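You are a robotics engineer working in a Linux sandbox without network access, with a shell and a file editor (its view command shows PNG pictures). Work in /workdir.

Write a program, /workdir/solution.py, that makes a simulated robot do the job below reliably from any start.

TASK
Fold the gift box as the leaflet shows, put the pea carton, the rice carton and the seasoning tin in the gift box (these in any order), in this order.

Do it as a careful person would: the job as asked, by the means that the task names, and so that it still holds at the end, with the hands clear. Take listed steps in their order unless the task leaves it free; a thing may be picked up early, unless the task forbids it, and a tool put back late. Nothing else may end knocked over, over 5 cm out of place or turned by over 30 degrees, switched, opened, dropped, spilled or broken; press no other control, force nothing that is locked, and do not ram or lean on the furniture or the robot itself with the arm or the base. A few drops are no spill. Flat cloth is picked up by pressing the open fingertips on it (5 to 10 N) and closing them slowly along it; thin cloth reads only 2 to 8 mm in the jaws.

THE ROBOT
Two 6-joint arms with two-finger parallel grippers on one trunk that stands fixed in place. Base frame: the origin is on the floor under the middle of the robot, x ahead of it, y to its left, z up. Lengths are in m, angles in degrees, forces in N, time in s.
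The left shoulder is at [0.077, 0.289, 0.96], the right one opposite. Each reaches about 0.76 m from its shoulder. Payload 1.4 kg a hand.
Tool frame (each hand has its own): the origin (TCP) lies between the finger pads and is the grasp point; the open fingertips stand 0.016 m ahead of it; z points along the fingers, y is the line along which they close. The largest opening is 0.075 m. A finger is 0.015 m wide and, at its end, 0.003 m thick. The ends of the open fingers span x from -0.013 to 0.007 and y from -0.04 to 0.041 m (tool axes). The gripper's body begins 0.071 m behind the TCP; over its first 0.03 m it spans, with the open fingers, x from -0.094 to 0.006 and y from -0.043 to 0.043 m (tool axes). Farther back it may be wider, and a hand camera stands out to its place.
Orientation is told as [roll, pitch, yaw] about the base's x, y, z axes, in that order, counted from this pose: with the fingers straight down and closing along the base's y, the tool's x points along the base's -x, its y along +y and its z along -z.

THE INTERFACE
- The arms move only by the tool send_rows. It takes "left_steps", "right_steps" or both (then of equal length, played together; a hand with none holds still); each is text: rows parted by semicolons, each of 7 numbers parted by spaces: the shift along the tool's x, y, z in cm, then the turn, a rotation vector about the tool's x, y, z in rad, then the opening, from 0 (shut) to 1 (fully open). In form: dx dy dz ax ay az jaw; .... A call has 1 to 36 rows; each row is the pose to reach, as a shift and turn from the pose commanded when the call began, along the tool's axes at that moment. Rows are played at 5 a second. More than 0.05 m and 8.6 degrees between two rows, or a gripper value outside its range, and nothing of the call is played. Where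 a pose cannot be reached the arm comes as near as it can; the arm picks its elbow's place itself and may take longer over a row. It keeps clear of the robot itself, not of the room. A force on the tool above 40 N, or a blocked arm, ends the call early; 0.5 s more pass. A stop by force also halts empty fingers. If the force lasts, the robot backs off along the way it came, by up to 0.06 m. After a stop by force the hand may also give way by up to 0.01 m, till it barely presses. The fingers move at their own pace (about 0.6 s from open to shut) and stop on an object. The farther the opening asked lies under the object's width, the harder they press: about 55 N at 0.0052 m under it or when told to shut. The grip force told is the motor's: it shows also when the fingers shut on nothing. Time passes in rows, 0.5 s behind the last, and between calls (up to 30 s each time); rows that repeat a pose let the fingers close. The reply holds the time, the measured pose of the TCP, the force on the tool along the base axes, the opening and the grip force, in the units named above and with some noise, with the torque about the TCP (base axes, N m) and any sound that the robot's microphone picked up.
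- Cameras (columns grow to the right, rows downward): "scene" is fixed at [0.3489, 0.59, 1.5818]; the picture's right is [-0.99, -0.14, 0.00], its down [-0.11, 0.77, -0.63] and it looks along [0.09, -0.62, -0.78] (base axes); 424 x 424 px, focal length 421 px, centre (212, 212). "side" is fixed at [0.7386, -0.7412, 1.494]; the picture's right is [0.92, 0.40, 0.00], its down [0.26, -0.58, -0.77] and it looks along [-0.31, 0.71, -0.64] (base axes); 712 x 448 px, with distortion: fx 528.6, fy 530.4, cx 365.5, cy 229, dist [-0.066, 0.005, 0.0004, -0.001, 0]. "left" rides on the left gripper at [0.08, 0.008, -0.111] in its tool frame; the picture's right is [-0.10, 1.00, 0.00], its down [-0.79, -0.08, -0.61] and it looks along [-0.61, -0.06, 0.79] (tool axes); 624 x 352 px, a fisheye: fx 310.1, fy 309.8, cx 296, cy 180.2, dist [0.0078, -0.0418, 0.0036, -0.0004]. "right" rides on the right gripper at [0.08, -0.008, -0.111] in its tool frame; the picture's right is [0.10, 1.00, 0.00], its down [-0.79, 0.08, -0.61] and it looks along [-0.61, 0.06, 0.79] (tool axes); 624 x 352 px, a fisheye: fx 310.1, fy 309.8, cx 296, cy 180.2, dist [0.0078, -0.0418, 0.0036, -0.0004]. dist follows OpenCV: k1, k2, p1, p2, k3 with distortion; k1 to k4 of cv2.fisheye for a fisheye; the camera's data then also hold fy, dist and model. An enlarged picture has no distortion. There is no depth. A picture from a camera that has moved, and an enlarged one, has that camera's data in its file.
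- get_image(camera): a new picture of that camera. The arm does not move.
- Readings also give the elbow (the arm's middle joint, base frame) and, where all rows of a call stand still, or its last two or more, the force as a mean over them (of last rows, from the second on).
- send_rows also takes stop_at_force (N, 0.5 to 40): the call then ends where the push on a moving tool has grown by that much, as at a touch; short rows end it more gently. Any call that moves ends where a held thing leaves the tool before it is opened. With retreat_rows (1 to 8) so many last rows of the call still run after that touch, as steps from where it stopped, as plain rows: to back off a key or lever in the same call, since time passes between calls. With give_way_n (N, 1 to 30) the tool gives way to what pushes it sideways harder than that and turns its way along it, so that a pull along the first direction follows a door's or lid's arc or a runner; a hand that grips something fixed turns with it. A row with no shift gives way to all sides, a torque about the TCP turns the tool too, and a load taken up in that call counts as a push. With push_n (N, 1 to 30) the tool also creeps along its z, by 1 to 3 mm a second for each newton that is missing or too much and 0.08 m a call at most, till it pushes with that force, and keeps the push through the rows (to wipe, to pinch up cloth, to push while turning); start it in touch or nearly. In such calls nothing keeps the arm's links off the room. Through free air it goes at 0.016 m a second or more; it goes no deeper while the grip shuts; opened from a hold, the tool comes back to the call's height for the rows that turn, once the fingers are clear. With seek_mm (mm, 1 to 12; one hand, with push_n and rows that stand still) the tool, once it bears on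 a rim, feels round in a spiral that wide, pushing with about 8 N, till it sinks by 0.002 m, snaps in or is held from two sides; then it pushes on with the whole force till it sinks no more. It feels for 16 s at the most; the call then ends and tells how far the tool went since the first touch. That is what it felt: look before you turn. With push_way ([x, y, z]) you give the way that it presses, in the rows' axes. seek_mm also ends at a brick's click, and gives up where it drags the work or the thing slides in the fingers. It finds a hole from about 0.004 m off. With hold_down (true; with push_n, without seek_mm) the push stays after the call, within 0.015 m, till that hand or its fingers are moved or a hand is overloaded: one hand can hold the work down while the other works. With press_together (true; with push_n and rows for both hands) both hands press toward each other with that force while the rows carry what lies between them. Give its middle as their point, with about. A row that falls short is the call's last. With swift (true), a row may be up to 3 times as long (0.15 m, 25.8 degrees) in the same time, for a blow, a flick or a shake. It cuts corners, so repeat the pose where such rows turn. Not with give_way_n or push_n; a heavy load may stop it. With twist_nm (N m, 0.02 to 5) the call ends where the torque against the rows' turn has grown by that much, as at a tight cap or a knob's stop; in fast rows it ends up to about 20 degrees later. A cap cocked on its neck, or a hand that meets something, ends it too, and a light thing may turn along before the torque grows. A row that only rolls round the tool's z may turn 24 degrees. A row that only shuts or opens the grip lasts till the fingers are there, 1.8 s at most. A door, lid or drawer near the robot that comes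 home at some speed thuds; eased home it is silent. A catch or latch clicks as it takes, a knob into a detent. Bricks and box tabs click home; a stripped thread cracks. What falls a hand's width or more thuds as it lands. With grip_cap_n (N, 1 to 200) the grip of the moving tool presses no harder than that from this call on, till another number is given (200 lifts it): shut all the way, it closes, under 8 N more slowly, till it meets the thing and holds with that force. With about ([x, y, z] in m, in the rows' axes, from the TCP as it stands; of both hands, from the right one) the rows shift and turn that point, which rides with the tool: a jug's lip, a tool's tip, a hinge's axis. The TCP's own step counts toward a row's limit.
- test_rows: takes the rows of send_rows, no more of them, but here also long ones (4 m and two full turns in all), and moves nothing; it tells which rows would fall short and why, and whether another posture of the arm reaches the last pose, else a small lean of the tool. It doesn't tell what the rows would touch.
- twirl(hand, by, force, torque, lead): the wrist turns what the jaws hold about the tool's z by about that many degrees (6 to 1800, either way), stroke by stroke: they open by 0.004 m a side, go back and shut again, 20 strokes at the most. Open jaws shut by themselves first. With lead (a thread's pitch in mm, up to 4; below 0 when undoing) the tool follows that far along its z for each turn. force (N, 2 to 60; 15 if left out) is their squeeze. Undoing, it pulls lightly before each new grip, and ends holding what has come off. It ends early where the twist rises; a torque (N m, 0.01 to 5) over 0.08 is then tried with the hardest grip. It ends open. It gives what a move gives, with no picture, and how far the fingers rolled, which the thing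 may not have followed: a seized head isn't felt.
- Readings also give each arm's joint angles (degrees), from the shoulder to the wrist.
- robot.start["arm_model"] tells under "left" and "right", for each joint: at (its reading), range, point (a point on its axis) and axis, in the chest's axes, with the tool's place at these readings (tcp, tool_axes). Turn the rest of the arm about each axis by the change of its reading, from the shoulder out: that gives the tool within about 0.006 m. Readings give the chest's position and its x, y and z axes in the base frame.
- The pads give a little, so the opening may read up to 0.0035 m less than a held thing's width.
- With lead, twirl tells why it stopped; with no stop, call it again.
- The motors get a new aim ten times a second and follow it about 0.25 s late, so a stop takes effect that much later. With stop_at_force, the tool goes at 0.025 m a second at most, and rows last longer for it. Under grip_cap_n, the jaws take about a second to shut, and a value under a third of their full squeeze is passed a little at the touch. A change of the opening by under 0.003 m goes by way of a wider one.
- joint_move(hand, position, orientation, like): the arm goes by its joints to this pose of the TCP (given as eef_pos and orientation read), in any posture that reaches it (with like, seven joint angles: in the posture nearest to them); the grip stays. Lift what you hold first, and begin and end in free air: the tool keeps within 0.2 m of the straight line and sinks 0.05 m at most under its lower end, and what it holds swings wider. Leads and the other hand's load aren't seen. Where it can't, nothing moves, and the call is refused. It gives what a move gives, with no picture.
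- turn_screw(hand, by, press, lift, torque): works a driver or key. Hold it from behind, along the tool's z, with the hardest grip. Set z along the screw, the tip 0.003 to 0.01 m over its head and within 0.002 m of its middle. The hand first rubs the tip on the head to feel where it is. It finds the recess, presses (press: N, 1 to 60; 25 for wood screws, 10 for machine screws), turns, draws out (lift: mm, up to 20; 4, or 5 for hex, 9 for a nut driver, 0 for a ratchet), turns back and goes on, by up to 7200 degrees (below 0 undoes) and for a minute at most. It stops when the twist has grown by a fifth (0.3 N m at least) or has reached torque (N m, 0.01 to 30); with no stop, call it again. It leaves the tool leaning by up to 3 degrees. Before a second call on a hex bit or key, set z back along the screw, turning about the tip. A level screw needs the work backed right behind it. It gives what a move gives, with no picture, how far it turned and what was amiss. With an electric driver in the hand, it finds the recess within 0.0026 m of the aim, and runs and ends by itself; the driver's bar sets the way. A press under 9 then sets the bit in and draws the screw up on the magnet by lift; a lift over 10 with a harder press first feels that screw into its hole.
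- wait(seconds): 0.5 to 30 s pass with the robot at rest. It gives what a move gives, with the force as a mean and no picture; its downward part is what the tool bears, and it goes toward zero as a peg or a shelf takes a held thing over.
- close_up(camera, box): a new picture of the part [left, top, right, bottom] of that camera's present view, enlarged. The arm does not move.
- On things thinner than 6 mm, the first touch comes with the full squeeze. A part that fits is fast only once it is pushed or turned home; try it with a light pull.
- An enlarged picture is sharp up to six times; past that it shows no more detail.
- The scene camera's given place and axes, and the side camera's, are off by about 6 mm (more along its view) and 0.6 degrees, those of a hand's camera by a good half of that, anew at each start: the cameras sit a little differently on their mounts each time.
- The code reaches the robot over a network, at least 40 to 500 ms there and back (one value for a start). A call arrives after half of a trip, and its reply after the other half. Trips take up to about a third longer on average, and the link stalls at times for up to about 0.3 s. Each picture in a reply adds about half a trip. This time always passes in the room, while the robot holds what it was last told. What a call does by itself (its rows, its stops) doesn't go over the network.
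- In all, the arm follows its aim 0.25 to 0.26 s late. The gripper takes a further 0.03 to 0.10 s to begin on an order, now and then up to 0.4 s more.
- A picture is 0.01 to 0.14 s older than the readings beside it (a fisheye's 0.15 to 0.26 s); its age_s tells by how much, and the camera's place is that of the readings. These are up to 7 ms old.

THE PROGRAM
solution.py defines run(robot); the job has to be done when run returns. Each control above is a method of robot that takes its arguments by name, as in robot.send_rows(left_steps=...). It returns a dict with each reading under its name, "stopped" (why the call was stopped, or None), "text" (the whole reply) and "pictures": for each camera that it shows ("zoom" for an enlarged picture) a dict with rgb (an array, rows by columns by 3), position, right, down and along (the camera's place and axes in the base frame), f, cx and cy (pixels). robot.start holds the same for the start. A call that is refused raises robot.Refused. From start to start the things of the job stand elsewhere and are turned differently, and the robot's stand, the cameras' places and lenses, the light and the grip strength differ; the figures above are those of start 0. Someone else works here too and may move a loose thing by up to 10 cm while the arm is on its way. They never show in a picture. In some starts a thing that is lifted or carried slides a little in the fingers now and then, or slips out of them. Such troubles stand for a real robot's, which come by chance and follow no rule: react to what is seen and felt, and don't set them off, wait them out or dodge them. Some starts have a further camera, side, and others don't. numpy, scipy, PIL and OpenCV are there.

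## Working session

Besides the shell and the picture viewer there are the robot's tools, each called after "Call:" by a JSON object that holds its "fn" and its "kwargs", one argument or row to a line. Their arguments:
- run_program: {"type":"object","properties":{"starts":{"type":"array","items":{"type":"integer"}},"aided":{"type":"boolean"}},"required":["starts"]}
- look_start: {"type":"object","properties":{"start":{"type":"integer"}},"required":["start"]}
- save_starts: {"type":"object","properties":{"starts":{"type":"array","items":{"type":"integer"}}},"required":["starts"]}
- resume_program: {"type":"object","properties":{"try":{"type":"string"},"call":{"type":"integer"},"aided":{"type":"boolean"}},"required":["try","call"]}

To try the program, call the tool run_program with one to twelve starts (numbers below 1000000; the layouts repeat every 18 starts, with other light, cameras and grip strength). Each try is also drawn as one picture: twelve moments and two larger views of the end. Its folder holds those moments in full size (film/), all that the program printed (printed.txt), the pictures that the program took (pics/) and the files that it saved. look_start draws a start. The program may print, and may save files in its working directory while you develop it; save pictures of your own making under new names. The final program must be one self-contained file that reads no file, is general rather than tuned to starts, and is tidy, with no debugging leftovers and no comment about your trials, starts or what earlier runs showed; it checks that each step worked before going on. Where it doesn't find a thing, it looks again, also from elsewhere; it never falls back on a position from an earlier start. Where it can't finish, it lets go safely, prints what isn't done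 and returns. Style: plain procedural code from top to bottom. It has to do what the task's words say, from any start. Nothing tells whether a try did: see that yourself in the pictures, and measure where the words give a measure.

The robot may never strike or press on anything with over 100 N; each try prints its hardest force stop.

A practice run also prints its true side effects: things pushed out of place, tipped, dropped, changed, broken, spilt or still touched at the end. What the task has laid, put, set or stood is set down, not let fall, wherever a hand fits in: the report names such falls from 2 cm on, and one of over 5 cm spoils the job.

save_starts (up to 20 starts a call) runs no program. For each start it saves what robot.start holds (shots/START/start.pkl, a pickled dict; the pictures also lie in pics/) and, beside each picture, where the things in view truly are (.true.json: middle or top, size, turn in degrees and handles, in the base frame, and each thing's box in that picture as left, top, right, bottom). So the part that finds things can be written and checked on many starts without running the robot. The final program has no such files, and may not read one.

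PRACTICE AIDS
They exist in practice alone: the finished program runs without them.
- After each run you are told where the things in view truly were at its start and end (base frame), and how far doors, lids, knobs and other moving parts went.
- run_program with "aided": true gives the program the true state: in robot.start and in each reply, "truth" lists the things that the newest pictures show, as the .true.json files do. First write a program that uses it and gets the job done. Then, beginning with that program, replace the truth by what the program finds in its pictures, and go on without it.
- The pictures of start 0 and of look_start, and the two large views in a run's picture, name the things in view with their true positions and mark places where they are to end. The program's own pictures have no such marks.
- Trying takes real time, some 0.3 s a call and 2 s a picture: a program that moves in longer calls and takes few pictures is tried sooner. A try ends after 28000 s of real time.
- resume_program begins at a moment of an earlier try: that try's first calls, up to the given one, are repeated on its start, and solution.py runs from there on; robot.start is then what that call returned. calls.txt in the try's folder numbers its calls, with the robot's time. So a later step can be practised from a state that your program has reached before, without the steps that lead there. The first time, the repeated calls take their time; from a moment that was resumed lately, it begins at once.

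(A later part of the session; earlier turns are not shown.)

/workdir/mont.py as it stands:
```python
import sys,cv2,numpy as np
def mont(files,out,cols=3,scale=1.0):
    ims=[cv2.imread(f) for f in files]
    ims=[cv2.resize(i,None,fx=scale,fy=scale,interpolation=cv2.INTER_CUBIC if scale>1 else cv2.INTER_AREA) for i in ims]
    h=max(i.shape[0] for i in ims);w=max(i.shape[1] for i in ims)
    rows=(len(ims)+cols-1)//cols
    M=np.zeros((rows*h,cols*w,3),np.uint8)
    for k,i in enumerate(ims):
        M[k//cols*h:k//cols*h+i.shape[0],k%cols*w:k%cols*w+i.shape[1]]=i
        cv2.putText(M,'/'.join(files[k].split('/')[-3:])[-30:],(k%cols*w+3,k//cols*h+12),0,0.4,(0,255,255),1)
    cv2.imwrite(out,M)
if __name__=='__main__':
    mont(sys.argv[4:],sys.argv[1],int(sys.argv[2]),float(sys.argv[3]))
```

View /workdir/v/a.png

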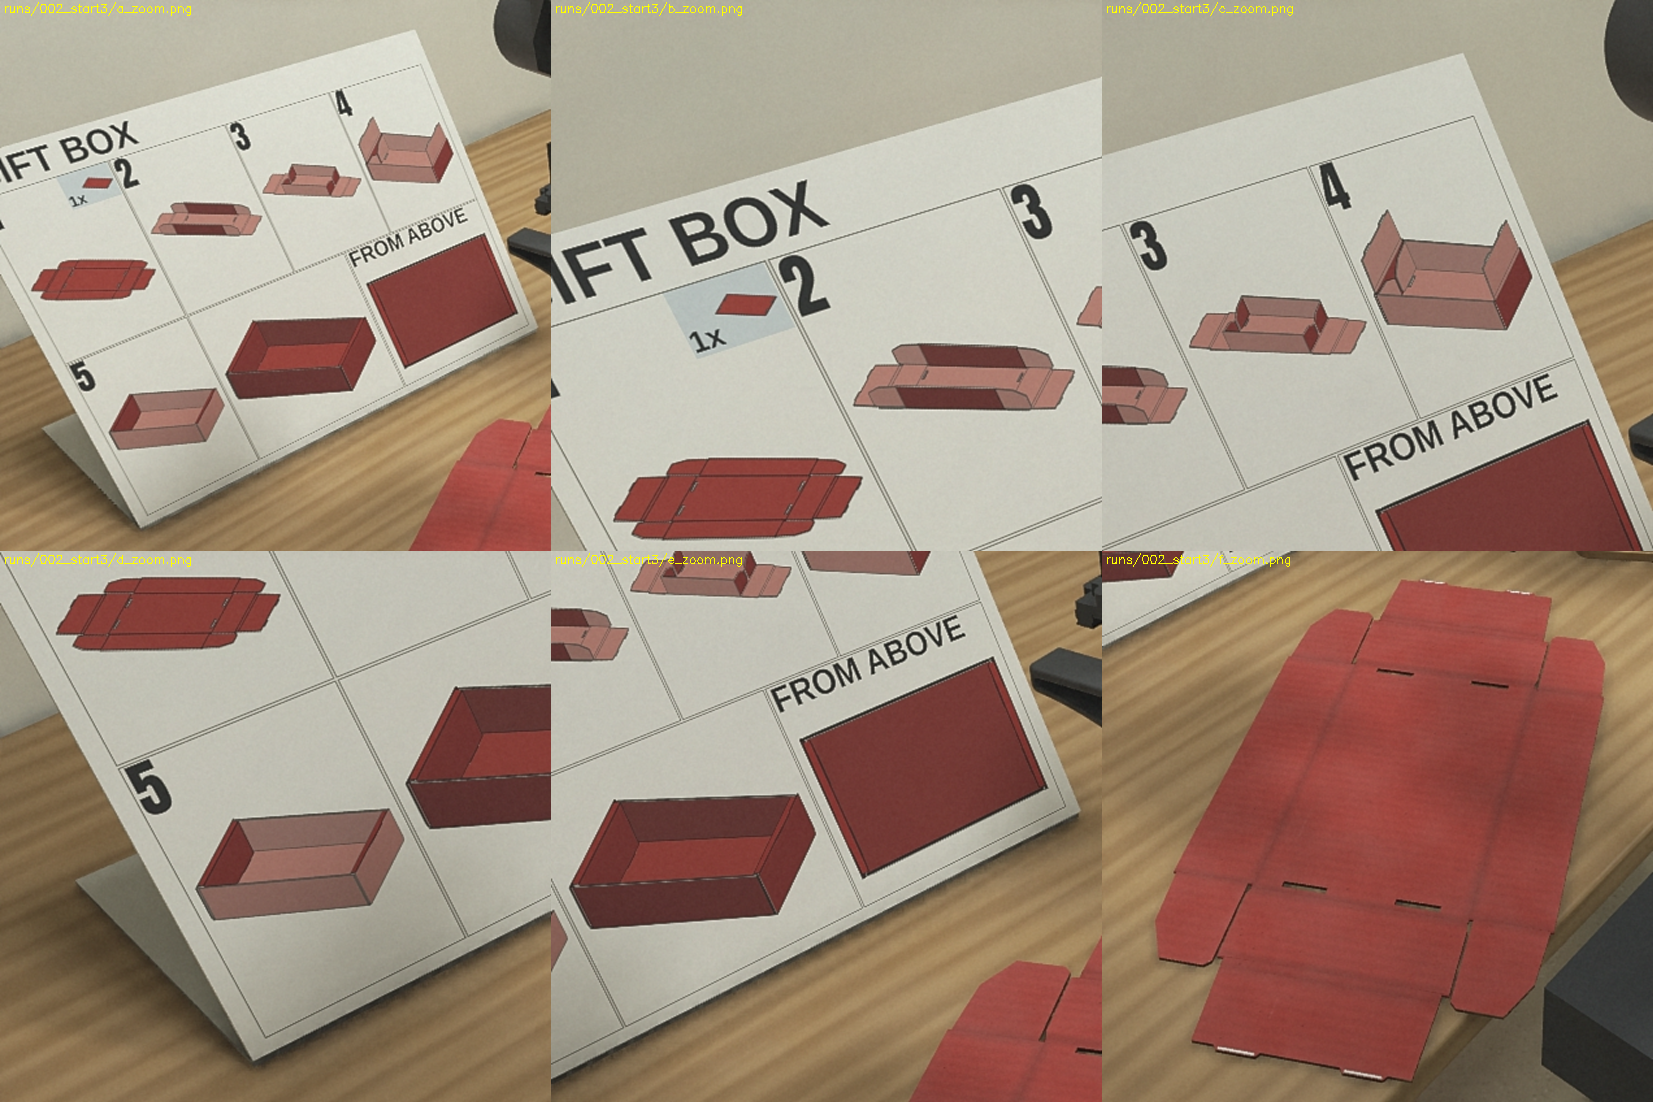

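```bash
cd /workdir; pip list 2>/dev/null | head -40; which gcc g++ cc; cat > solution.py <<'E'
import numpy as np, cv2, time
def run(robot):
    def show(n,r):
        print('=====',n,list(r.keys()),list(r.get('pictures',{}).keys())); print(r['text'])
    print([k for k in robot.start.keys()])
    print(robot.start.get('truth'))
    t=time.time()
    r=robot.send_rows(left_steps='0 0 1 0 0 0 1;0 0 2 0 0 0 1'); show('rows',r); print(time.time()-t)
    r=robot.wait(seconds=1); show('wait',r)
    print(r.get('truth'))
    r=robot.test_rows(right_steps='-10 60 10 0 0 0 1'); show('test',r)
    r=robot.joint_move(hand='right',position=[0.33,-0.15,0.9],orientation=[0,0,0]); show('jm',r)
    r=robot.joint_move(hand='left',position=[0.36,0.3,0.82],orientation=[0,0,0]); show('jm',r)
    r=robot.get_image(camera='left'); show('img',r)
    r=robot.close_up(camera='left',box=[150,100,450,270]); show('img',r)
    r=robot.close_up(camera='scene',box=[100,100,300,300]); show('img',r)
    r=robot.close_up(camera='side',box=[250,50,500,250]); show('img',r)
    r=robot.send_rows(left_steps='0 0 0 0 0 0 0'); show('rows',r)
    r=robot.close_up(camera='left',box=[220,100,380,190]); show('img',r)
    r=robot.close_up(camera='scene',box=[100,100,300,300]); show('img',r)
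    r=robot.send_rows(left_steps=';'.join(f'0 0 {i} 0 0 0 0' for i in range(1,10)),stop_at_force=5); show('rows',r)
    r=robot.wait(seconds=1); show('wait',r)
    r=robot.send_rows(left_steps='0 0 0 0 0 0 0;'*9+'0 0 0 0 0 0 0',push_n=10,hold_down=True); show('rows',r)
    r=robot.wait(seconds=1); show('wait',r)
    r=robot.get_image(camera='left'); show('img',r)
    r=robot.get_image(camera='scene'); show('img',r)
E
```

```text
which: no gcc in (/usr/local/sbin:/usr/local/bin:/usr/sbin:/usr/bin:/sbin:/bin)
which: no g++ in (/usr/local/sbin:/usr/local/bin:/usr/sbin:/usr/bin:/sbin:/bin)
which: no cc in (/usr/local/sbin:/usr/local/bin:/usr/sbin:/usr/bin:/sbin:/bin)
```

Call:
{"fn": "run_program", "kwargs": {
  "starts": [3],
  "aided": true
}}

```text
start 3: the program ran to its end; ended at 19 s after 18 calls; force stops 0; side effects: gift is still touched; picture: runs/003_start3/film.png
truly, at the start (base frame, m): gift box middle [0.391, 0.289, 0.741], turned 118.0 degrees; pea carton middle [0.395, -0.123, 0.772], turned 123.0 degrees; gift box inside top [0.387, 0.287, 0.743], turned 118.0 degrees; rice carton middle [0.465, -0.077, 0.772], turned 123.0 degrees; seasoning tin middle [0.494, -0.197, 0.772], turned 33.0 degrees; gift box back wall middle [0.306, 0.245, 0.741], turned to 0.0 degrees (shut 90.0, open 0.0); gift box left back ear middle [0.373, 0.12, 0.741], turned to 0.0 degrees (shut 90.0, open 0.0); gift box left outer wall middle [0.456, 0.165, 0.741], turned to 0.0 degrees (shut 90.0, open 0.0); maple board middle [0.457, -0.14, 0.745], turned 33.0 degrees; gift box left wall top middle [0.47, 0.138, 0.741], turned to 0.0 degrees (shut 90.0, open 0.0); gift box left inner wall middle [0.483, 0.112, 0.741], turned to 0.0 degrees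 (shut 90.0, open 0.0); gift box right back ear middle [0.242, 0.37, 0.741], turned to 0.0 degrees (shut 90.0, open 0.0); gift box front wall middle [0.476, 0.333, 0.741], turned to 0.0 degrees (shut 90.0, open 0.0); gift box right outer wall middle [0.326, 0.413, 0.741], turned to 0.0 degrees (shut 90.0, open 0.0); gift box left front ear middle [0.54, 0.208, 0.741], turned to 0.0 degrees (shut 90.0, open 0.0); gift box right wall top middle [0.312, 0.439, 0.741], turned to 0.0 degrees (shut 90.0, open 0.0)
truly, at the end (base frame, m): gift box middle [0.391, 0.289, 0.741], turned 118.0 degrees; pea carton middle [0.395, -0.123, 0.772], turned 123.0 degrees; gift box inside top [0.387, 0.287, 0.743], turned 118.0 degrees; rice carton middle [0.465, -0.077, 0.772], turned 123.0 degrees; seasoning tin middle [0.494, -0.197, 0.772], turned 33.0 degrees; gift box back wall middle [0.306, 0.245, 0.741], turned to 0.0 degrees (shut 90.0, open 0.0); gift box right outer wall middle [0.326, 0.413, 0.741], turned to 0.0 degrees (shut 90.0, open 0.0); gift box front wall middle [0.476, 0.333, 0.741], turned to 0.0 degrees (shut 90.0, open 0.0); gift box right back ear middle [0.242, 0.37, 0.741], turned to 0.0 degrees (shut 90.0, open 0.0); gift box right wall top middle [0.312, 0.439, 0.742], turned to -0.0 degrees (shut 90.0, open 0.0); gift box left outer wall middle [0.456, 0.165, 0.741], turned to 0.0 degrees (shut 90.0, open 0.0); gift box right front ear middle [0.409, 0.457, 0.741], turned to 0.0 degrees (shut 90.0, open 0.0); gift box right inner wall middle [0.299, 0.465, 0.742], turned to -0.0 degrees (shut 90.0, open 0.0); gift box left back ear middle [0.373, 0.12, 0.741], turned to 0.0 degrees (shut 90.0, open 0.0); gift box left wall top middle [0.47, 0.138,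 0.742], turned to -0.0 degrees (shut 90.0, open 0.0); maple board middle [0.457, -0.14, 0.745], turned 33.0 degrees
truly, parts that move: gift box back wall turns from 90 (shut) to 0 (open) degrees: 0 at the start, 0 to 0 on the way, 0 at the end; gift box left back ear turns from 90 (shut) to 0 (open) degrees: 0 at the start, 0 to 0 on the way, 0 at the end; gift box left outer wall turns from 90 (shut) to 0 (open) degrees: 0 at the start, 0 to 0 on the way, 0 at the end; gift box left wall top turns from 90 (shut) to 0 (open) degrees: 0 at the start, 0 to 0 on the way, -0 at the end; gift box left inner wall turns from 90 (shut) to 0 (open) degrees: 0 at the start, 0 to 0 on the way, 0 at the end; gift box right back ear turns from 90 (shut) to 0 (open) degrees: 0 at the start, 0 to 0 on the way, 0 at the end; gift box front wall turns from 90 (shut) to 0 (open) degrees: 0 at the start, 0 to 0 on the way, 0 at the end; gift box right outer wall turns from 90 (shut) to 0 (open) degrees: 0 at the start, 0 to 0 on the way, 0 at the end
ght_finger_force', 'right_joint angles', 'right_elbow', "left joints allow a turn about the tool's z of", 'chest position', 'chest axes', 'truth', 'pictures'] []
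time_s: 16.8
left_eef_pos: [0.3607, 0.3004, 0.7562]
left_orientation: [0.2, -0.2, 0.1]
left_contact_force: [-2.3, 0.0, 10.4]
left_mean force: [-1.18, -0.16, 8.09]
left_still pressing with: 10
left_wrist_torque: [0.02, -0.02, 0.03]
left_opening: 0.0
left_finger_force: 40.5
left_joint angles: [0.0, 34.2, 0.0, 115.5, 30.0, 90.2, 0.1]
left_elbow: [0.229, 0.3, 1.178]
right_eef_pos: [0.3305, -0.1499, 0.8998]
right_orientation: [-0.2, 0.0, -0.1]
right_contact_force: [-1.2, -0.6, 0.9]
right_mean force: [0.16, -0.04, 0.0]
right_wrist_torque: [-0.01, 0.0, 0.01]
right_opening: 0.075
right_finger_force: 0.0
right_joint angles: [25.6, 19.0, 0.0, 100.8, 60.2, 90.2, 25.7]
right_elbow: [0.156, -0.2539, 1.2102]
left joints allow a turn about the tool's z of: [120.0, -120.0]
chest position: [-0.0002, -0.0001, 0.96]
chest axes: [[1.0, 0.0, 0.0001], [0.0, 1.0, 0.0001], [-0.0001, -0.0001, 1.0]]
===== wait ['stopped', 'text', 'time_s', 'left_eef_pos', 'left_orientation', 'left_contact_force', 'left_mean force', 'left_still pressing with', 'left_wrist_torque', 'left_opening', 'left_finger_force', 'left_joint angles', 'left_elbow', 'right_eef_pos', 'right_orientation', 'right_contact_force', 'right_mean force', 'right_wrist_torque', 'right_opening', 'right_finger_force', 'right_joint angles', 'right_elbow', 'chest position', 'chest axes', 'truth', 'pictures'] []
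time_s: 18.5
left_eef_pos: [0.3607, 0.3002, 0.7561]
left_orientation: [0.2, -0.2, 0.1]
left_contact_force: [-0.3, -0.5, 10.7]
left_mean force: [-0.98, -0.33, 10.79]
left_still pressing with: 10
left_wrist_torque: [0.01, -0.04, 0.0]
left_opening: 0.0
left_finger_force: 40.0
left_joint angles: [0.0, 34.3, 0.0, 115.5, 30.0, 90.2, 0.1]
left_elbow: [0.229, 0.3, 1.178]
right_eef_pos: [0.3305, -0.1499, 0.8998]
right_orientation: [-0.2, 0.0, -0.1]
right_contact_force: [0.5, 0.7, -0.3]
right_mean force: [-0.2, -0.07, 0.05]
right_wrist_torque: [0.03, -0.03, -0.04]
right_opening: 0.075
right_finger_force: 0.1
right_joint angles: [25.6, 19.0, 0.0, 100.8, 60.2, 90.2, 25.7]
right_elbow: [0.156, -0.2539, 1.2102]
chest position: [-0.0002, -0.0001, 0.96]
chest axes: [[1.0, 0.0, 0.0001], [0.0, 1.0, 0.0001], [-0.0001, -0.0001, 1.0]]
===== img ['stopped', 'text', 'taken', 'truth', 'pictures'] ['left']
taken
===== img ['stopped', 'text', 'taken', 'truth', 'pictures'] ['scene']
taken
```

```bash
cd /workdir; cat runs/003_start3/calls.txt | cut -c1-150; grep -v -E '^(right_|chest|left_elbow|left_wrist)' runs/003_start3/printed.txt | cut -c1-260 | sed -e 's/\[.stopped.*//' | head -120; ls runs/003_start3/pics | grep png
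```

```text
1 1.1 s send_rows
2 2.8 s wait
3 3.0 s test_rows
4 4.1 s joint_move
5 5.2 s joint_move
6 5.4 s get_image
7 5.7 s close_up
8 6.0 s close_up
9 6.4 s close_up
10 7.8 s send_rows
11 8.1 s close_up
12 8.4 s close_up
13 12.3 s send_rows
14 14.1 s wait
15 16.8 s send_rows
16 18.5 s wait
17 18.7 s get_image
18 19.0 s get_image

[{'name': 'gift box', 'centre': [0.391, 0.289, 0.741], 'size': [0.226, 0.138, 0.003], 'yaw': 118.0, 'tilt': 0, 'foot_top_z': [0.74, 0.743]}, {'name': 'pea carton', 'centre': [0.395, -0.123, 0.772], 'size': [0.095, 0.044, 0.044], 'yaw': 123.0, 'tilt': 0, 'foot_
===== rows 
time_s: 1.1
left_eef_pos: [0.336, 0.2111, 0.9361]
left_orientation: [0.0, -0.7, 0.0]
left_contact_force: [0.4, -0.6, 1.1]
left_opening: 0.075
left_finger_force: 0.0
left_joint angles: [15.6, 13.1, 0.0, 99.8, 66.3, 90.2, 15.6]
left joints allow a turn about the tool's z of: [140.0, -100.0]
0.8058547973632812
===== wait 
time_s: 2.8
left_eef_pos: [0.3359, 0.2112, 0.9361]
left_orientation: [0.0, -0.7, 0.0]
left_contact_force: [0.4, -0.7, 0.3]
left_mean force: [0.26, -0.03, 0.61]
left_opening: 0.075
left_finger_force: 0.1
left_joint angles: [15.6, 13.1, 0.0, 99.8, 66.4, 90.2, 15.6]
[{'name': 'gift box', 'centre': [0.391, 0.289, 0.741], 'size': [0.226, 0.138, 0.003], 'yaw': 118.0, 'tilt': 0, 'foot_top_z': [0.74, 0.743]}, {'name': 'pea carton', 'centre': [0.395, -0.123, 0.772], 'size': [0.095, 0.044, 0.044], 'yaw': 123.0, 'tilt': 0, 'foot_
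===== test 
right hand would fall short: row 1 (row 1: joint 4 at its end (1 is at the shoulder); short by 0.466 m and 0.0 degrees; no clear posture reaches the last pose from here)
===== jm 
time_s: 4.1
left_eef_pos: [0.3357, 0.2109, 0.9361]
left_orientation: [0.0, -0.7, 0.0]
left_contact_force: [0.0, 0.0, 0.2]
left_opening: 0.075
left_finger_force: 0.1
left_joint angles: [15.7, 13.1, 0.0, 99.8, 66.4, 90.2, 15.6]
===== jm 
time_s: 5.2
left_eef_pos: [0.3625, 0.2992, 0.8222]
left_orientation: [0.2, -0.5, -0.1]
left_contact_force: [-0.5, -0.7, 0.2]
left_opening: 0.075
left_finger_force: 0.0
left_joint angles: [0.3, 25.1, 0.0, 111.4, 43.0, 90.2, 0.2]
===== img 
taken
===== img 
1.85 times; it has an f, cx and cy of its own
===== img 
2.12 times; it has an f, cx and cy of its own
===== img 
2.20 times; it has an f, cx and cy of its own
===== rows 
time_s: 7.8
left_eef_pos: [0.3613, 0.2997, 0.8213]
left_orientation: [0.2, -0.3, 0.1]
left_contact_force: [-0.1, 0.5, 0.4]
left_mean force: [-0.52, -0.07, 0.05]
left_opening: 0.0
left_finger_force: 40.2
left_joint angles: [0.1, 25.1, 0.0, 111.6, 42.9, 90.2, 0.1]
left joints allow a turn about the tool's z of: [120.0, -120.0]
===== img 
3.73 times; it has an f, cx and cy of its own
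===== img 
2.12 times; it has an f, cx and cy of its own
===== rows 
time_s: 12.3
left_eef_pos: [0.3598, 0.3006, 0.7588]
left_orientation: [0.2, -0.1, 0.1]
left_contact_force: [0.2, -0.4, -0.2]
left_opening: 0.0
left_finger_force: 39.9
left_joint angles: [0.0, 33.8, 0.0, 115.6, 30.5, 90.2, 0.1]
left joints allow a turn about the tool's z of: [120.0, -120.0]
stopped in row 8 (left hand): the force on the tool changed by as much as was asked; the commanded pose now lies on the row's line, as far along as the tool got
===== wait 
time_s: 14.1
left_eef_pos: [0.3599, 0.3003, 0.7586]
left_orientation: [0.2, -0.1, 0.1]
left_contact_force: [0.2, 0.5, -0.1]
left_mean force: [-0.29, -0.43, 0.41]
left_opening: 0.0
left_finger_force: 40.5
left_joint angles: [0.0, 33.8, 0.0, 115.6, 30.5, 90.2, 0.1]
===== rows 
time_s: 16.8
left_eef_pos: [0.3607, 0.3004, 0.7562]
left_orientation: [0.2, -0.2, 0.1]
left_contact_force: [-2.3, 0.0, 10.4]
left_mean force: [-1.18, -0.16, 8.09]
left_still pressing with: 10
left_opening: 0.0
left_finger_force: 40.5
left_joint angles: [0.0, 34.2, 0.0, 115.5, 30.0, 90.2, 0.1]
left joints allow a turn about the tool's z of: [120.0, -120.0]
===== wait 
time_s: 18.5
left_eef_pos: [0.3607, 0.3002, 0.7561]
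left_orientation: [0.2, -0.2, 0.1]
left_contact_force: [-0.3, -0.5, 10.7]
left_mean force: [-0.98, -0.33, 10.79]
left_still pressing with: 10
left_opening: 0.0
left_finger_force: 40.0
left_joint angles: [0.0, 34.3, 0.0, 115.5, 30.0, 90.2, 0.1]
===== img 
taken
===== img 
taken
000_left.png
000_right.png
000_scene.png
000_side.png
007_left.png
008_zoom.png
009_zoom.png
010_zoom.png
012_zoom.png
013_zoom.png
020_left.png
021_scene.png
```

```bash
cd /workdir; python3 mont.py v/a.png 3 1.0 runs/003_start3/pics/{007_left,008_zoom,012_zoom,020_left,010_zoom,013_zoom}.png; cat runs/003_start3/pics/{008_zoom,012_zoom,020_left}.json
```

```text
{"position": [0.2799, 0.3072, 0.931], "right": [0.0969, 0.9953, 0.0061], "down": [0.7837, -0.0801, 0.616], "along": [0.6135, -0.0549, -0.7877], "f": 573.8, "cx": 301.8, "cy": 301.2, "age_s": 0.211}{"position": [0.2798, 0.307, 0.9311], "right": [0.0976, 0.9952, 0.0035], "down": [0.7841, -0.0791, 0.6155], "along": [0.6129, -0.0573, -0.7881], "f": 1155.2, "cx": 295.6, "cy": 449.9, "age_s": 0.23}{"position": [0.2796, 0.3074, 0.866], "right": [0.0972, 0.9952, 0.0032], "down": [0.7851, -0.0787, 0.6144], "along": [0.6117, -0.0572, -0.789], "f": 310.1, "cx": 296.0, "cy": 180.2, "fy": 309.8, "dist": [0.0078, -0.0418, 0.0036, -0.0004], "model": "fisheye", "age_s": 0.207}
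```

View /workdir/v/a.png

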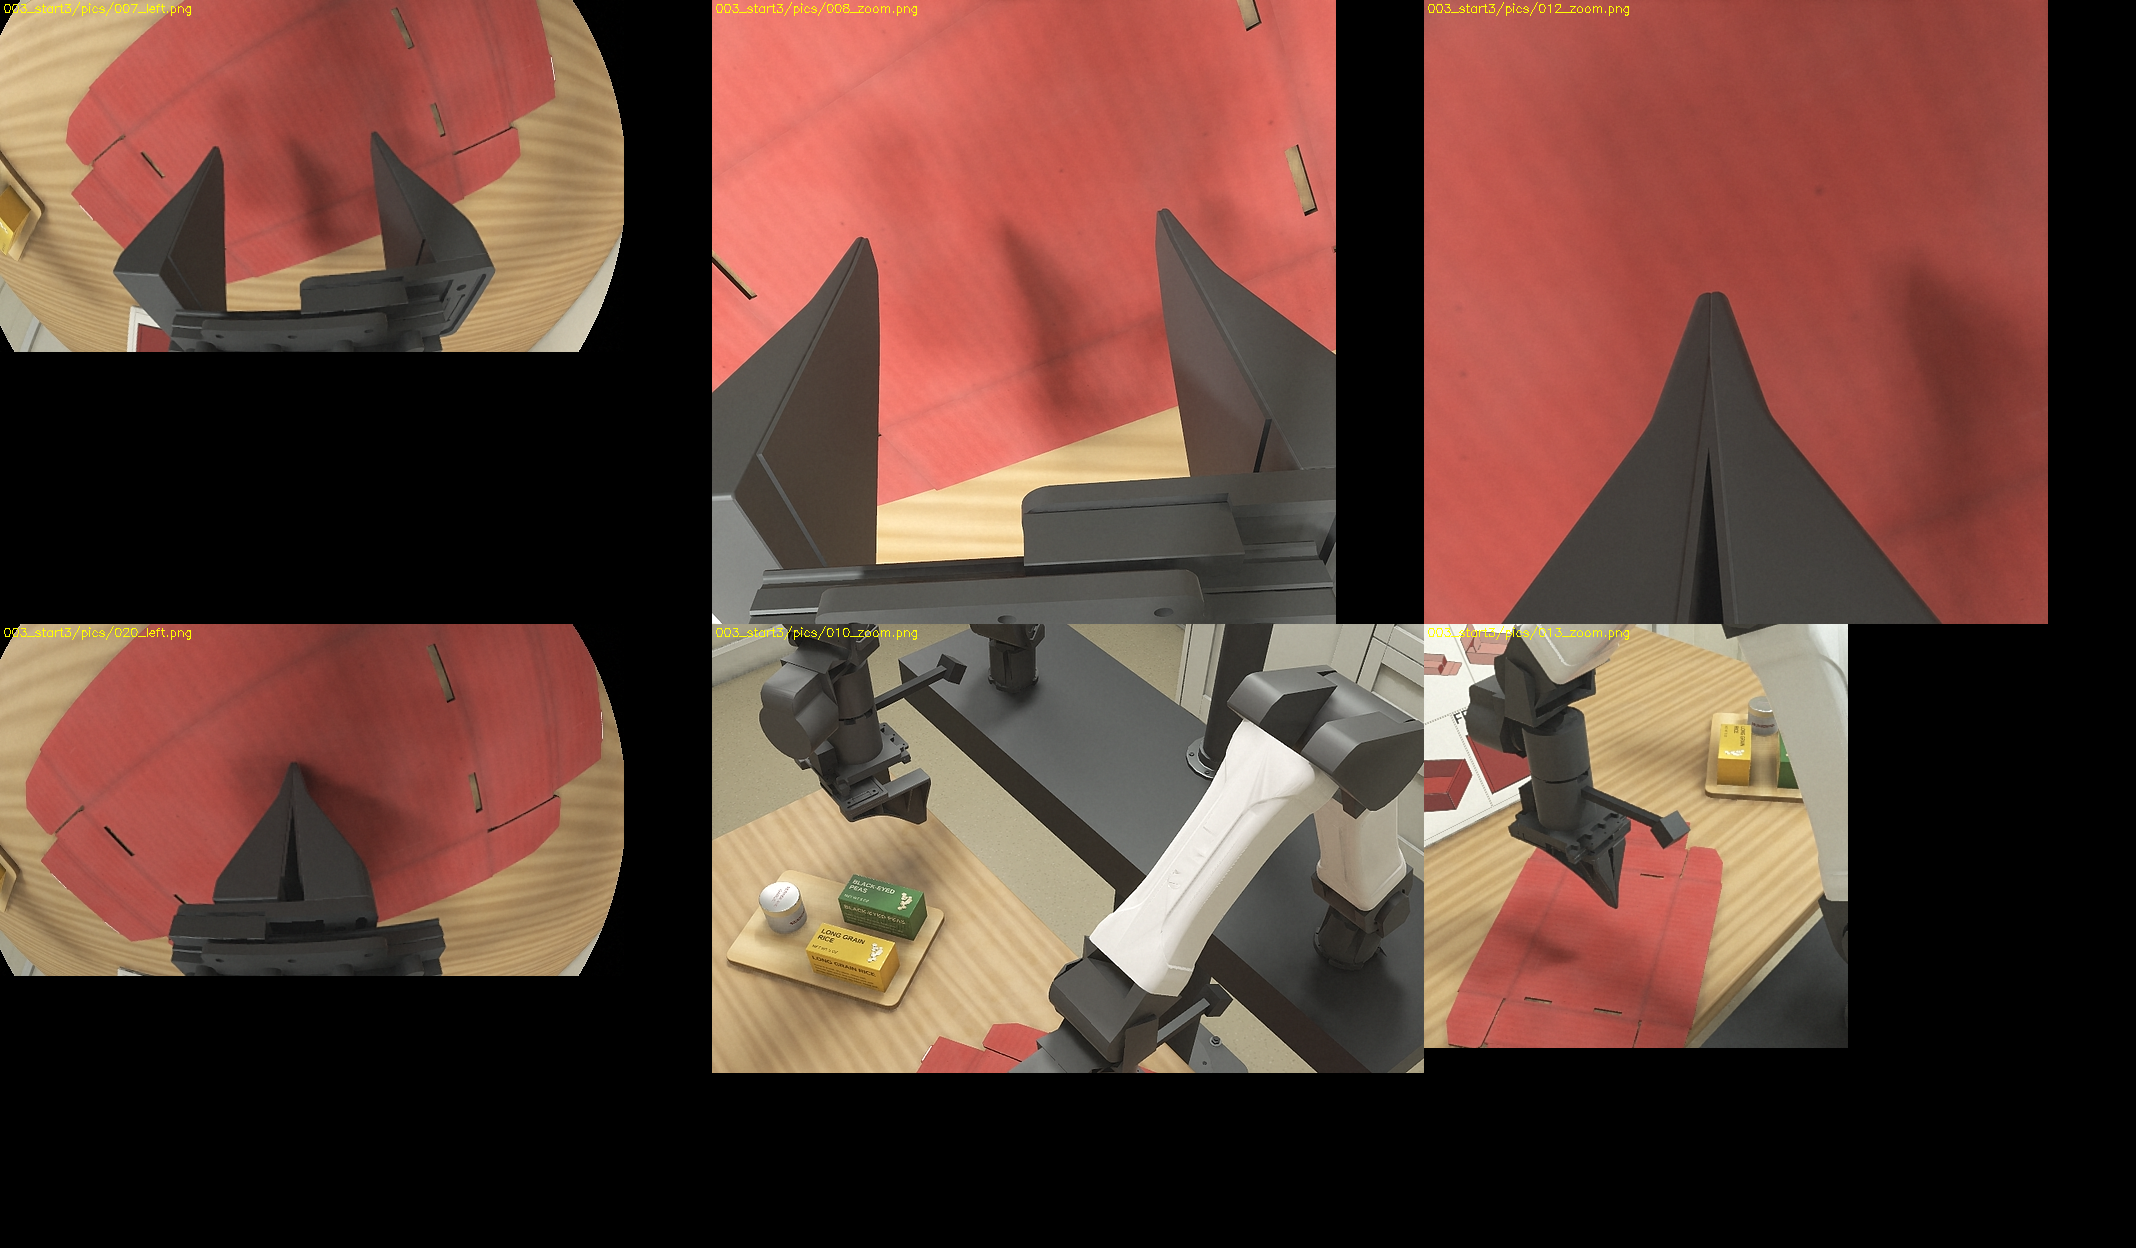

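```bash
cd /workdir; cat > geo.py <<'E'
import json,pickle,numpy as np
def truth(s):
    d=pickle.load(open(f'shots/{s}/start.pkl','rb'));T={}
    for c in d['pictures']:
        for t in json.load(open(f'shots/{s}/pics/000_{c}.true.json'))['things']: T[t['name']]=t
    return d,T
if __name__=='__main__':
    acc={}
    for s in range(18):
        d,T=truth(s)
        b=T['gift box'];c=np.array(b['centre']);a=np.radians(b['yaw'])
        R=np.array([[np.cos(a),np.sin(a),0],[-np.sin(a),np.cos(a),0],[0,0,1]])
        for n,t in T.items():
            if 'moves' in t:
                for k in('centre','pivot'): acc.setdefault((n,k),[]).append(R@(np.array(t[k])-c))
                for h in t.get('handles',[]): acc.setdefault((n,'h'),[]).append(R@(np.array(h)-c))
    for k in sorted(acc): print(k,np.round(np.mean(acc[k],0)*1000,1),len(acc[k]))
E
python3 geo.py
cat > cam.py <<'E'
import numpy as np,cv2
def project(pic,P):
    Q=(np.asarray(P,float)-pic['position'])@np.array([pic['right'],pic['down'],pic['along']]).T
    x,y,z=Q[...,0],Q[...,1],Q[...,2];f=pic['f'];fy=pic.get('fy',f)
    if pic.get('model')=='fisheye':
        r=np.hypot(x,y)+1e-12;t=np.arctan2(r,z);k=pic['dist'];t2=t*t
        s=t*(1+t2*(k[0]+t2*(k[1]+t2*(k[2]+t2*k[3]))))/r;u,v=x*s,y*s
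    else:
        u,v=x/z,y/z
        if 'dist' in pic:
            k1,k2,p1,p2,k3=pic['dist'];r2=u*u+v*v;g=1+r2*(k1+r2*(k2+r2*k3))
            u,v=u*g+2*p1*u*v+p2*(r2+2*u*u),v*g+p1*(r2+2*v*v)+2*p2*u*v
    return np.stack([pic['cx']+f*u,pic['cy']+fy*v],-1)
E
python3 - <<'E'
import json,cv2,numpy as np
from cam import *
from geo import truth
ims=[]
for s in range(18):
    d,T=truth(s)
    pic=d['pictures']['side']
    xs=np.arange(0.0,1.0,0.004);ys=np.arange(-0.7,0.9,0.004)
    X,Y=np.meshgrid(xs[::-1],ys[::-1],indexing='ij')
    out=[]
    for c in('side','scene'):
        pic=d['pictures'][c]
        uv=project(pic,np.stack([X,Y,0*X+0.74],-1)).astype(np.float32)
        out.append(cv2.remap(pic['rgb'],uv[...,0],uv[...,1],cv2.INTER_LINEAR)[:,:,::-1])
    im=np.where(out[0].sum(2,keepdims=True)>0,out[0],out[1]).astype(np.uint8).copy()
    for x in(0.2,0.4,0.6,0.8): cv2.line(im,(0,int((1-x)/0.004)),(8,int((1-x)/0.004)),(0,255,0),1)
    for y in(-0.3,0.3): cv2.circle(im,(int((0.9-y)/0.004),int(0.94/0.004)),4,(0,255,0),1)
    cv2.putText(im,str(s),(10,15),0,0.5,(0,255,255),1)
    ims.append(im)
ims+= [ims[0]*0]*2
cv2.imwrite('v/a.png',np.vstack([np.hstack(ims[i:i+4]) for i in range(0,20,4)]))
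E
```

```text
('gift box back wall', 'centre') [ 0.2 95.6  0. ] 18
('gift box back wall', 'pivot') [-0.  69.1  0. ] 18
('gift box front wall', 'centre') [ -0.3 -95.6   0. ] 18
('gift box front wall', 'pivot') [ -0.2 -69.1   0. ] 18
('gift box left back ear', 'centre') [-140.6   94.6    0. ] 11
('gift box left back ear', 'h') [-166.9   90.7    0. ] 11
('gift box left back ear', 'pivot') [-109.9   96.5    0. ] 11
('gift box left front ear', 'centre') [-141.1  -94.1    0. ] 16
('gift box left front ear', 'h') [-167.2  -90.     0. ] 16
('gift box left front ear', 'pivot') [-110.1  -96.2    0. ] 16
('gift box left inner wall', 'centre') [-199.3    0.6    0. ] 11
('gift box left inner wall', 'h') [-217.4    0.7    0. ] 11
('gift box left inner wall', 'pivot') [-173.3    0.6    0. ] 11
('gift box left outer wall', 'centre') [-140.1    0.2    0. ] 18
('gift box left outer wall', 'pivot') [-113.4    0.2    0. ] 18
('gift box left wall top', 'centre') [-170.1    0.2    0. ] 16
('gift box left wall top', 'pivot') [-166.3    0.4    0. ] 16
('gift box right back ear', 'centre') [140.8  94.    0. ] 17
('gift box right back ear', 'h') [167.   89.9   0. ] 17
('gift box right back ear', 'pivot') [110.1  96.1   0. ] 17
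('gift box right front ear', 'centre') [140.6 -94.7   0. ] 15
('gift box right front ear', 'h') [166.7 -90.5   0. ] 15
('gift box right front ear', 'pivot') [109.8 -96.5   0. ] 15
('gift box right inner wall', 'centre') [199.2  -0.3   0. ] 15
('gift box right inner wall', 'h') [ 2.172e+02 -2.000e-01  0.000e+00] 15
('gift box right inner wall', 'pivot') [172.9  -0.3   0. ] 15
('gift box right outer wall', 'centre') [139.9  -0.3   0. ] 18
('gift box right outer wall', 'pivot') [113.1  -0.2   0. ] 18
('gift box right wall top', 'centre') [169.8  -0.3   0. ] 18
('gift box right wall top', 'pivot') [166.1  -0.4   0. ] 18
```

View /workdir/v/a.png

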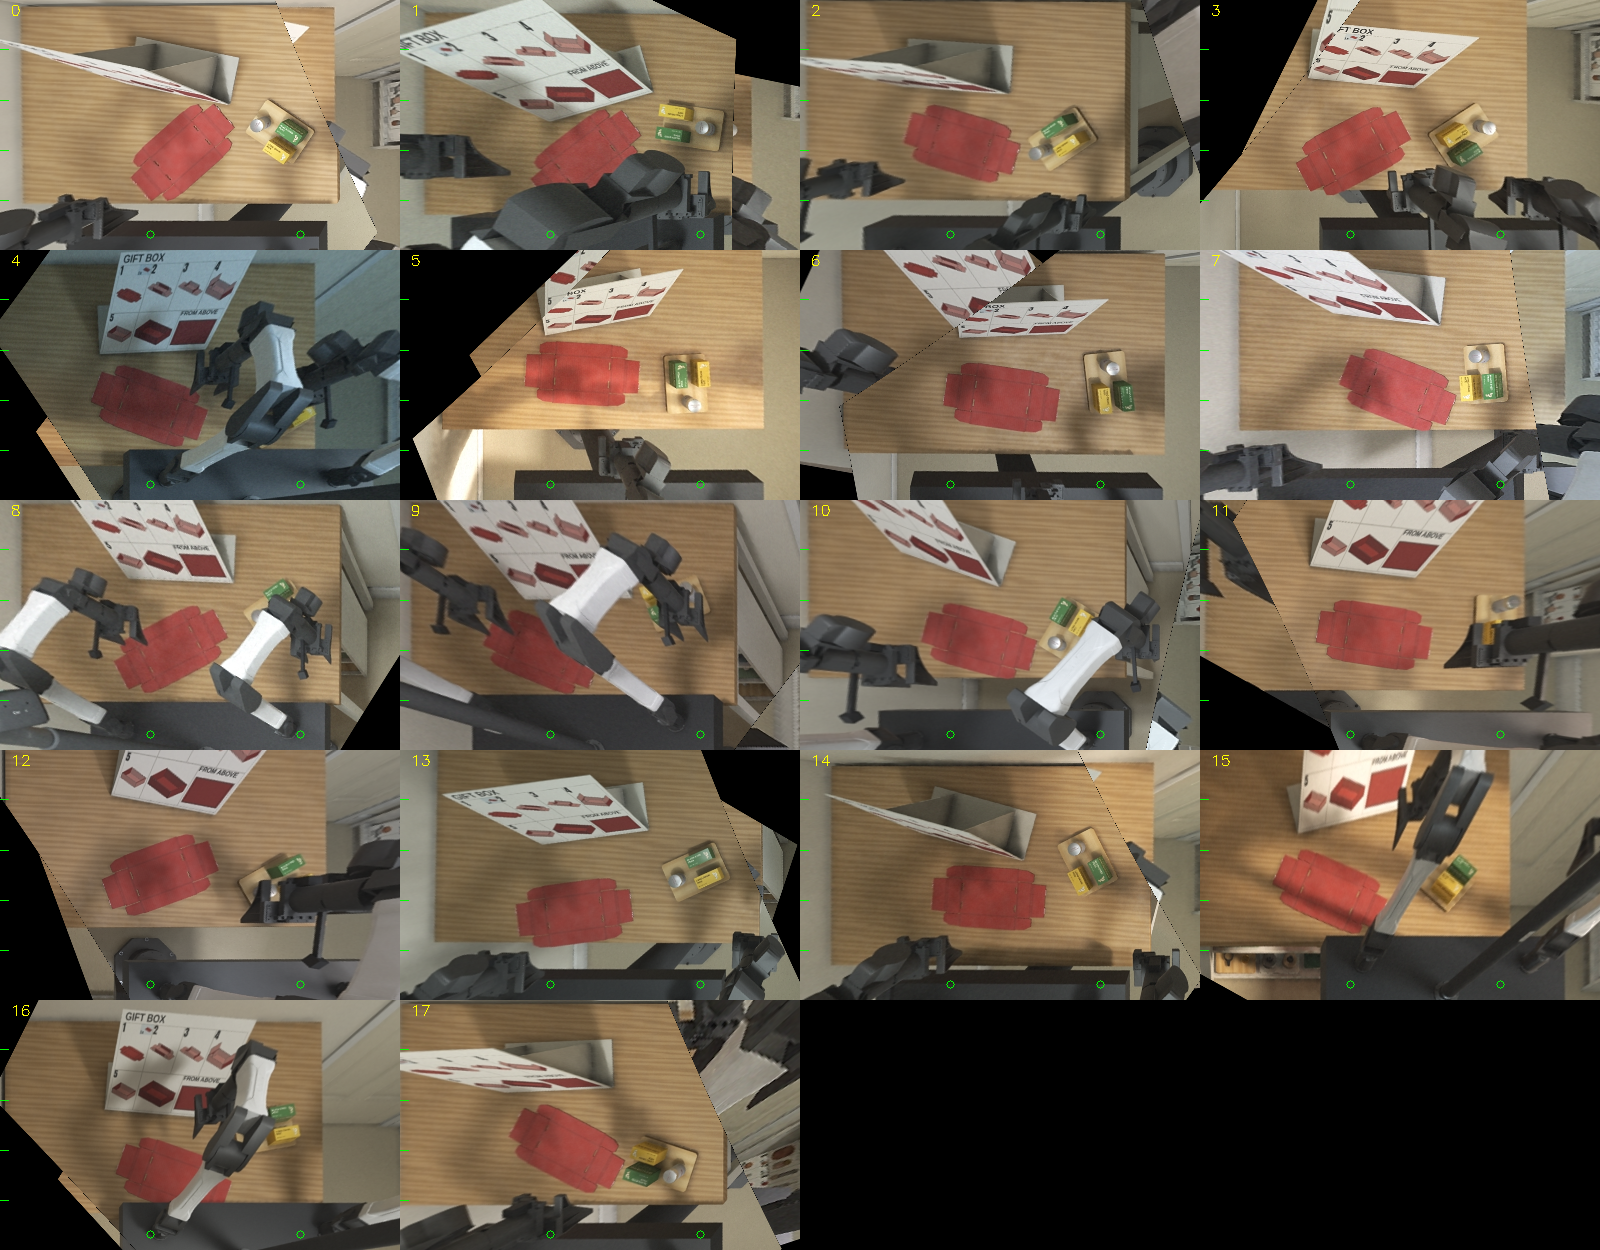

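```bash
cd /workdir; cat > dev.py <<'E'
import numpy as np, cv2, time, re
from scipy.spatial.transform import Rotation as Rot
R0=np.diag([-1.,1.,-1.])
S={}
LOG=open('log.txt','w')
def log(*a):
    print(*a,file=LOG,flush=True)
def rx(a): return Rot.from_euler('x',a,degrees=True).as_matrix()
def ry(a): return Rot.from_euler('y',a,degrees=True).as_matrix()
def rz(a): return Rot.from_euler('z',a,degrees=True).as_matrix()
def rpy2R(o): return Rot.from_euler('xyz',o,degrees=True).as_matrix()@R0
def R2rpy(R): return Rot.from_matrix(R@R0).as_euler('xyz',degrees=True).tolist()
def V(*a): return np.array(a,float)
def note(r):
    if 'left_eef_pos' in r: S['r']=r
    if r.get('truth'):
        for t in r['truth']: S['T'][t['name']]=t
        S['seen']={t['name'] for t in r['truth']}
    return r
def meas(h):
    r=S['r']; return np.array(r[h+'_eef_pos']),rpy2R(r[h+'_orientation'])
def init(robot):
    S['robot']=robot;S['T']={};note(robot.start)
    if 'left_eef_pos' not in robot.start: note(robot.wait(seconds=0.5))
    for h in('left','right'):
        p,R=meas(h);S[h]=dict(p=p,R=R,jaw=float(np.clip(S['r'][h+'_opening']/0.075,0,1)))
        if S[h]['jaw']>0.98:S[h]['jaw']=1.
def jm(h,p,R,**k):
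    r=note(S['robot'].joint_move(hand=h,position=[float(x) for x in p],orientation=R2rpy(R),**k))
    S[h]['p']=np.array(p,float);S[h]['R']=R;return r
def dense(h,wps,step,turn):
    p,R,j=S[h]['p'],S[h]['R'],S[h]['jaw'];out=[]
    for w in wps:
        q,Q,k=w
        q=p if q is None else np.array(q,float);Q=R if Q is None else Q;k=j if k is None else k
        rv=Rot.from_matrix(R.T@Q).as_rotvec()
        n=max(1,int(np.ceil(max(np.linalg.norm(q-p)/step,np.degrees(np.linalg.norm(rv))/turn)-1e-6)))
        for i in range(1,n+1): out.append((p+(q-p)*i/n,R@Rot.from_rotvec(rv*i/n).as_matrix(),j+(k-j)*i/n))
        p,R,j=q,Q,k
    return out
def text(h,rows):
    p,R=S[h]['p'],S[h]['R']
    return ';'.join(' '.join('%.4f'%x for x in [*(100*R.T@(q-p)),*Rot.from_matrix(R.T@Q).as_rotvec(),min(1,max(0,k))]) for q,Q,k in rows)
def go2(paths,step=0.03,turn=8,**kw):
    D={h:dense(h,w,step,turn) for h,w in paths.items()}
    n=max(len(d) for d in D.values())
    for d in D.values(): d+= [d[-1]]*(n-len(d))
    for i in range(0,n,36):
        r=note(S['robot'].send_rows(**{h+'_steps':text(h,d[i:i+36]) for h,d in D.items()},**kw))
        for h,d in D.items():
            q,Q,k=d[i:i+36][-1];S[h]=dict(p=q,R=Q,jaw=k)
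            if r['stopped']:
                p,R=meas(h);S[h]['p']=p;S[h]['R']=R
        extra=[l for l in r['text'].split('\n') if not re.match(r'(left|right|chest|time)[_ ]',l)]
        if extra: log('   !!',extra)
        if r['stopped']: break
    return r
def go(h,*wps,**kw): return go2({h:wps},**kw)
SH={'back wall':'B','front wall':'F','left back ear':'lb','left front ear':'lf','right back ear':'rb','right front ear':'rf','left outer wall':'LO','left wall top':'LT','left inner wall':'LI','right outer wall':'RO','right wall top':'RT','right inner wall':'RI'}
def boxframe():
    T=S['T'];b=T['gift box'];a=b['yaw']-90
    a=(a+90)%180-90
    return V(b['centre'][0],b['centre'][1],0.74),rz(a)
def st(tag,h=None):
    T=S['T'];b=T['gift box'];r=S['r']
    s='%-7s box %s y%.0f t%s '%(tag,np.round(np.array(b['centre'])*1000).astype(int).tolist(),b['yaw'],b['tilt'])
    s+=' '.join('%s%s%.0f'%(v,'=' if 'gift box '+k in S['seen'] else '?',T['gift box '+k]['now']) for k,v in SH.items() if 'gift box '+k in T and abs(T['gift box '+k]['now'])>0.4)
    for g in([h] if isinstance(h,str) else h or []):
        c,B=S.get('frame') or boxframe();p,R=meas(g)
        tip=B.T@(p+R[:,2]*0.016-c)*1000;e=B.T@(S[g]['p']-p)*1000
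        s+=' | %s tip %s lag %s F %s o%.1f'%(g[0],np.round(tip,1).tolist(),np.round(e,1).tolist(),np.round(B.T@r[g+'_contact_force']).astype(int).tolist(),r[g+'_opening']*1000)
    log(s)
def tippose(x,y,z,R,off=(0,0,0.016)):
    c,B=S['frame'];Q=B@R
    return c+B@V(x,y,z)/1000-Q@V(*off),Q
def snap(name,cam,P=None,r=0.15):
    rb=S['robot']
    if P is None: p=note(rb.get_image(camera=cam))['pictures'][cam]
    else:
        pic=S['cams'][cam];uv=project(pic,P);w=pic['f']*r/np.linalg.norm(P-pic['position']);H,W=pic['rgb'].shape[:2]
        p=note(rb.close_up(camera=cam,box=[int(max(0,uv[0]-w)),int(max(0,uv[1]-w)),int(min(W,uv[0]+w)),int(min(H,uv[1]+w))]))['pictures']['zoom']
    cv2.imwrite(name+'.png',p['rgb'][:,:,::-1]);return p
def project(pic,P):
    Q=(np.asarray(P,float)-pic['position'])@np.array([pic['right'],pic['down'],pic['along']]).T
    x,y,z=Q[...,0],Q[...,1],Q[...,2];f=pic['f'];fy=pic.get('fy',f)
    if pic.get('model')=='fisheye':
        r=np.hypot(x,y)+1e-12;t=np.arctan2(r,z);k=pic['dist'];t2=t*t
        s=t*(1+t2*(k[0]+t2*(k[1]+t2*(k[2]+t2*k[3]))))/r;u,v=x*s,y*s
    else:
        u,v=x/z,y/z
        if 'dist' in pic:
            k1,k2,p1,p2,k3=pic['dist'];r2=u*u+v*v;g=1+r2*(k1+r2*(k2+r2*k3))
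            u,v=u*g+2*p1*u*v+p2*(r2+2*u*u),v*g+p1*(r2+2*v*v)+2*p2*u*v
    return np.stack([pic['cx']+f*u,pic['cy']+fy*v],-1)
E
cat > e1.py <<'E'
def run(robot):
    init(robot);S['cams']=robot.start['pictures'];S['frame']=boxframe();c,B=S['frame']
    log(c,B)
    # right pins
    Rp=rz(50)@ry(-30)@R0
    jm('left',V(0.33,0.35,0.9),R0)
    p,R=tippose(0,-70,60,Rp);jm('right',p,R);go('right',(None,None,0));st('pin','right')
    for z in(10,5,2,-1,-4,-7,-10):
        go('right',(*tippose(0,-70,z,Rp),0));st('z%d'%z,'right')
    # left: shut fingers, flat side facing the near wall's edge
    Rl=rz(90)@R0
    go('left',(None,None,0))
    p,R=tippose(-140,60,50,Rl);jm('left',p,R);st('over','left')
    for z in(10,5,2,0,-2,-4):
        go('left',(*tippose(-140,60,z,Rl),0));st('z%d'%z,'left')
    snap('a','left');snap('a2','side',c+B@V(-0.1,0.03,0.02),0.12)
    for x in(-132,-128,-125,-122,-119,-116):
        go('left',(*tippose(x,60,-1,Rl),0));st('x%d'%x,'left')
    snap('b','left');snap('b2','side',c+B@V(-0.1,0.03,0.02),0.12)
    for a in(5,10,15,20,30,40,50):
        go('left',(*tippose(-69-48*np.cos(np.radians(a)),60,48*np.sin(np.radians(a)),Rl),0));st('a%d'%a,'left')
    snap('c','left');snap('c2','side',c+B@V(-0.1,0.03,0.02),0.12)
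E
cat dev.py e1.py > solution.py
```

```text
(no output)
```

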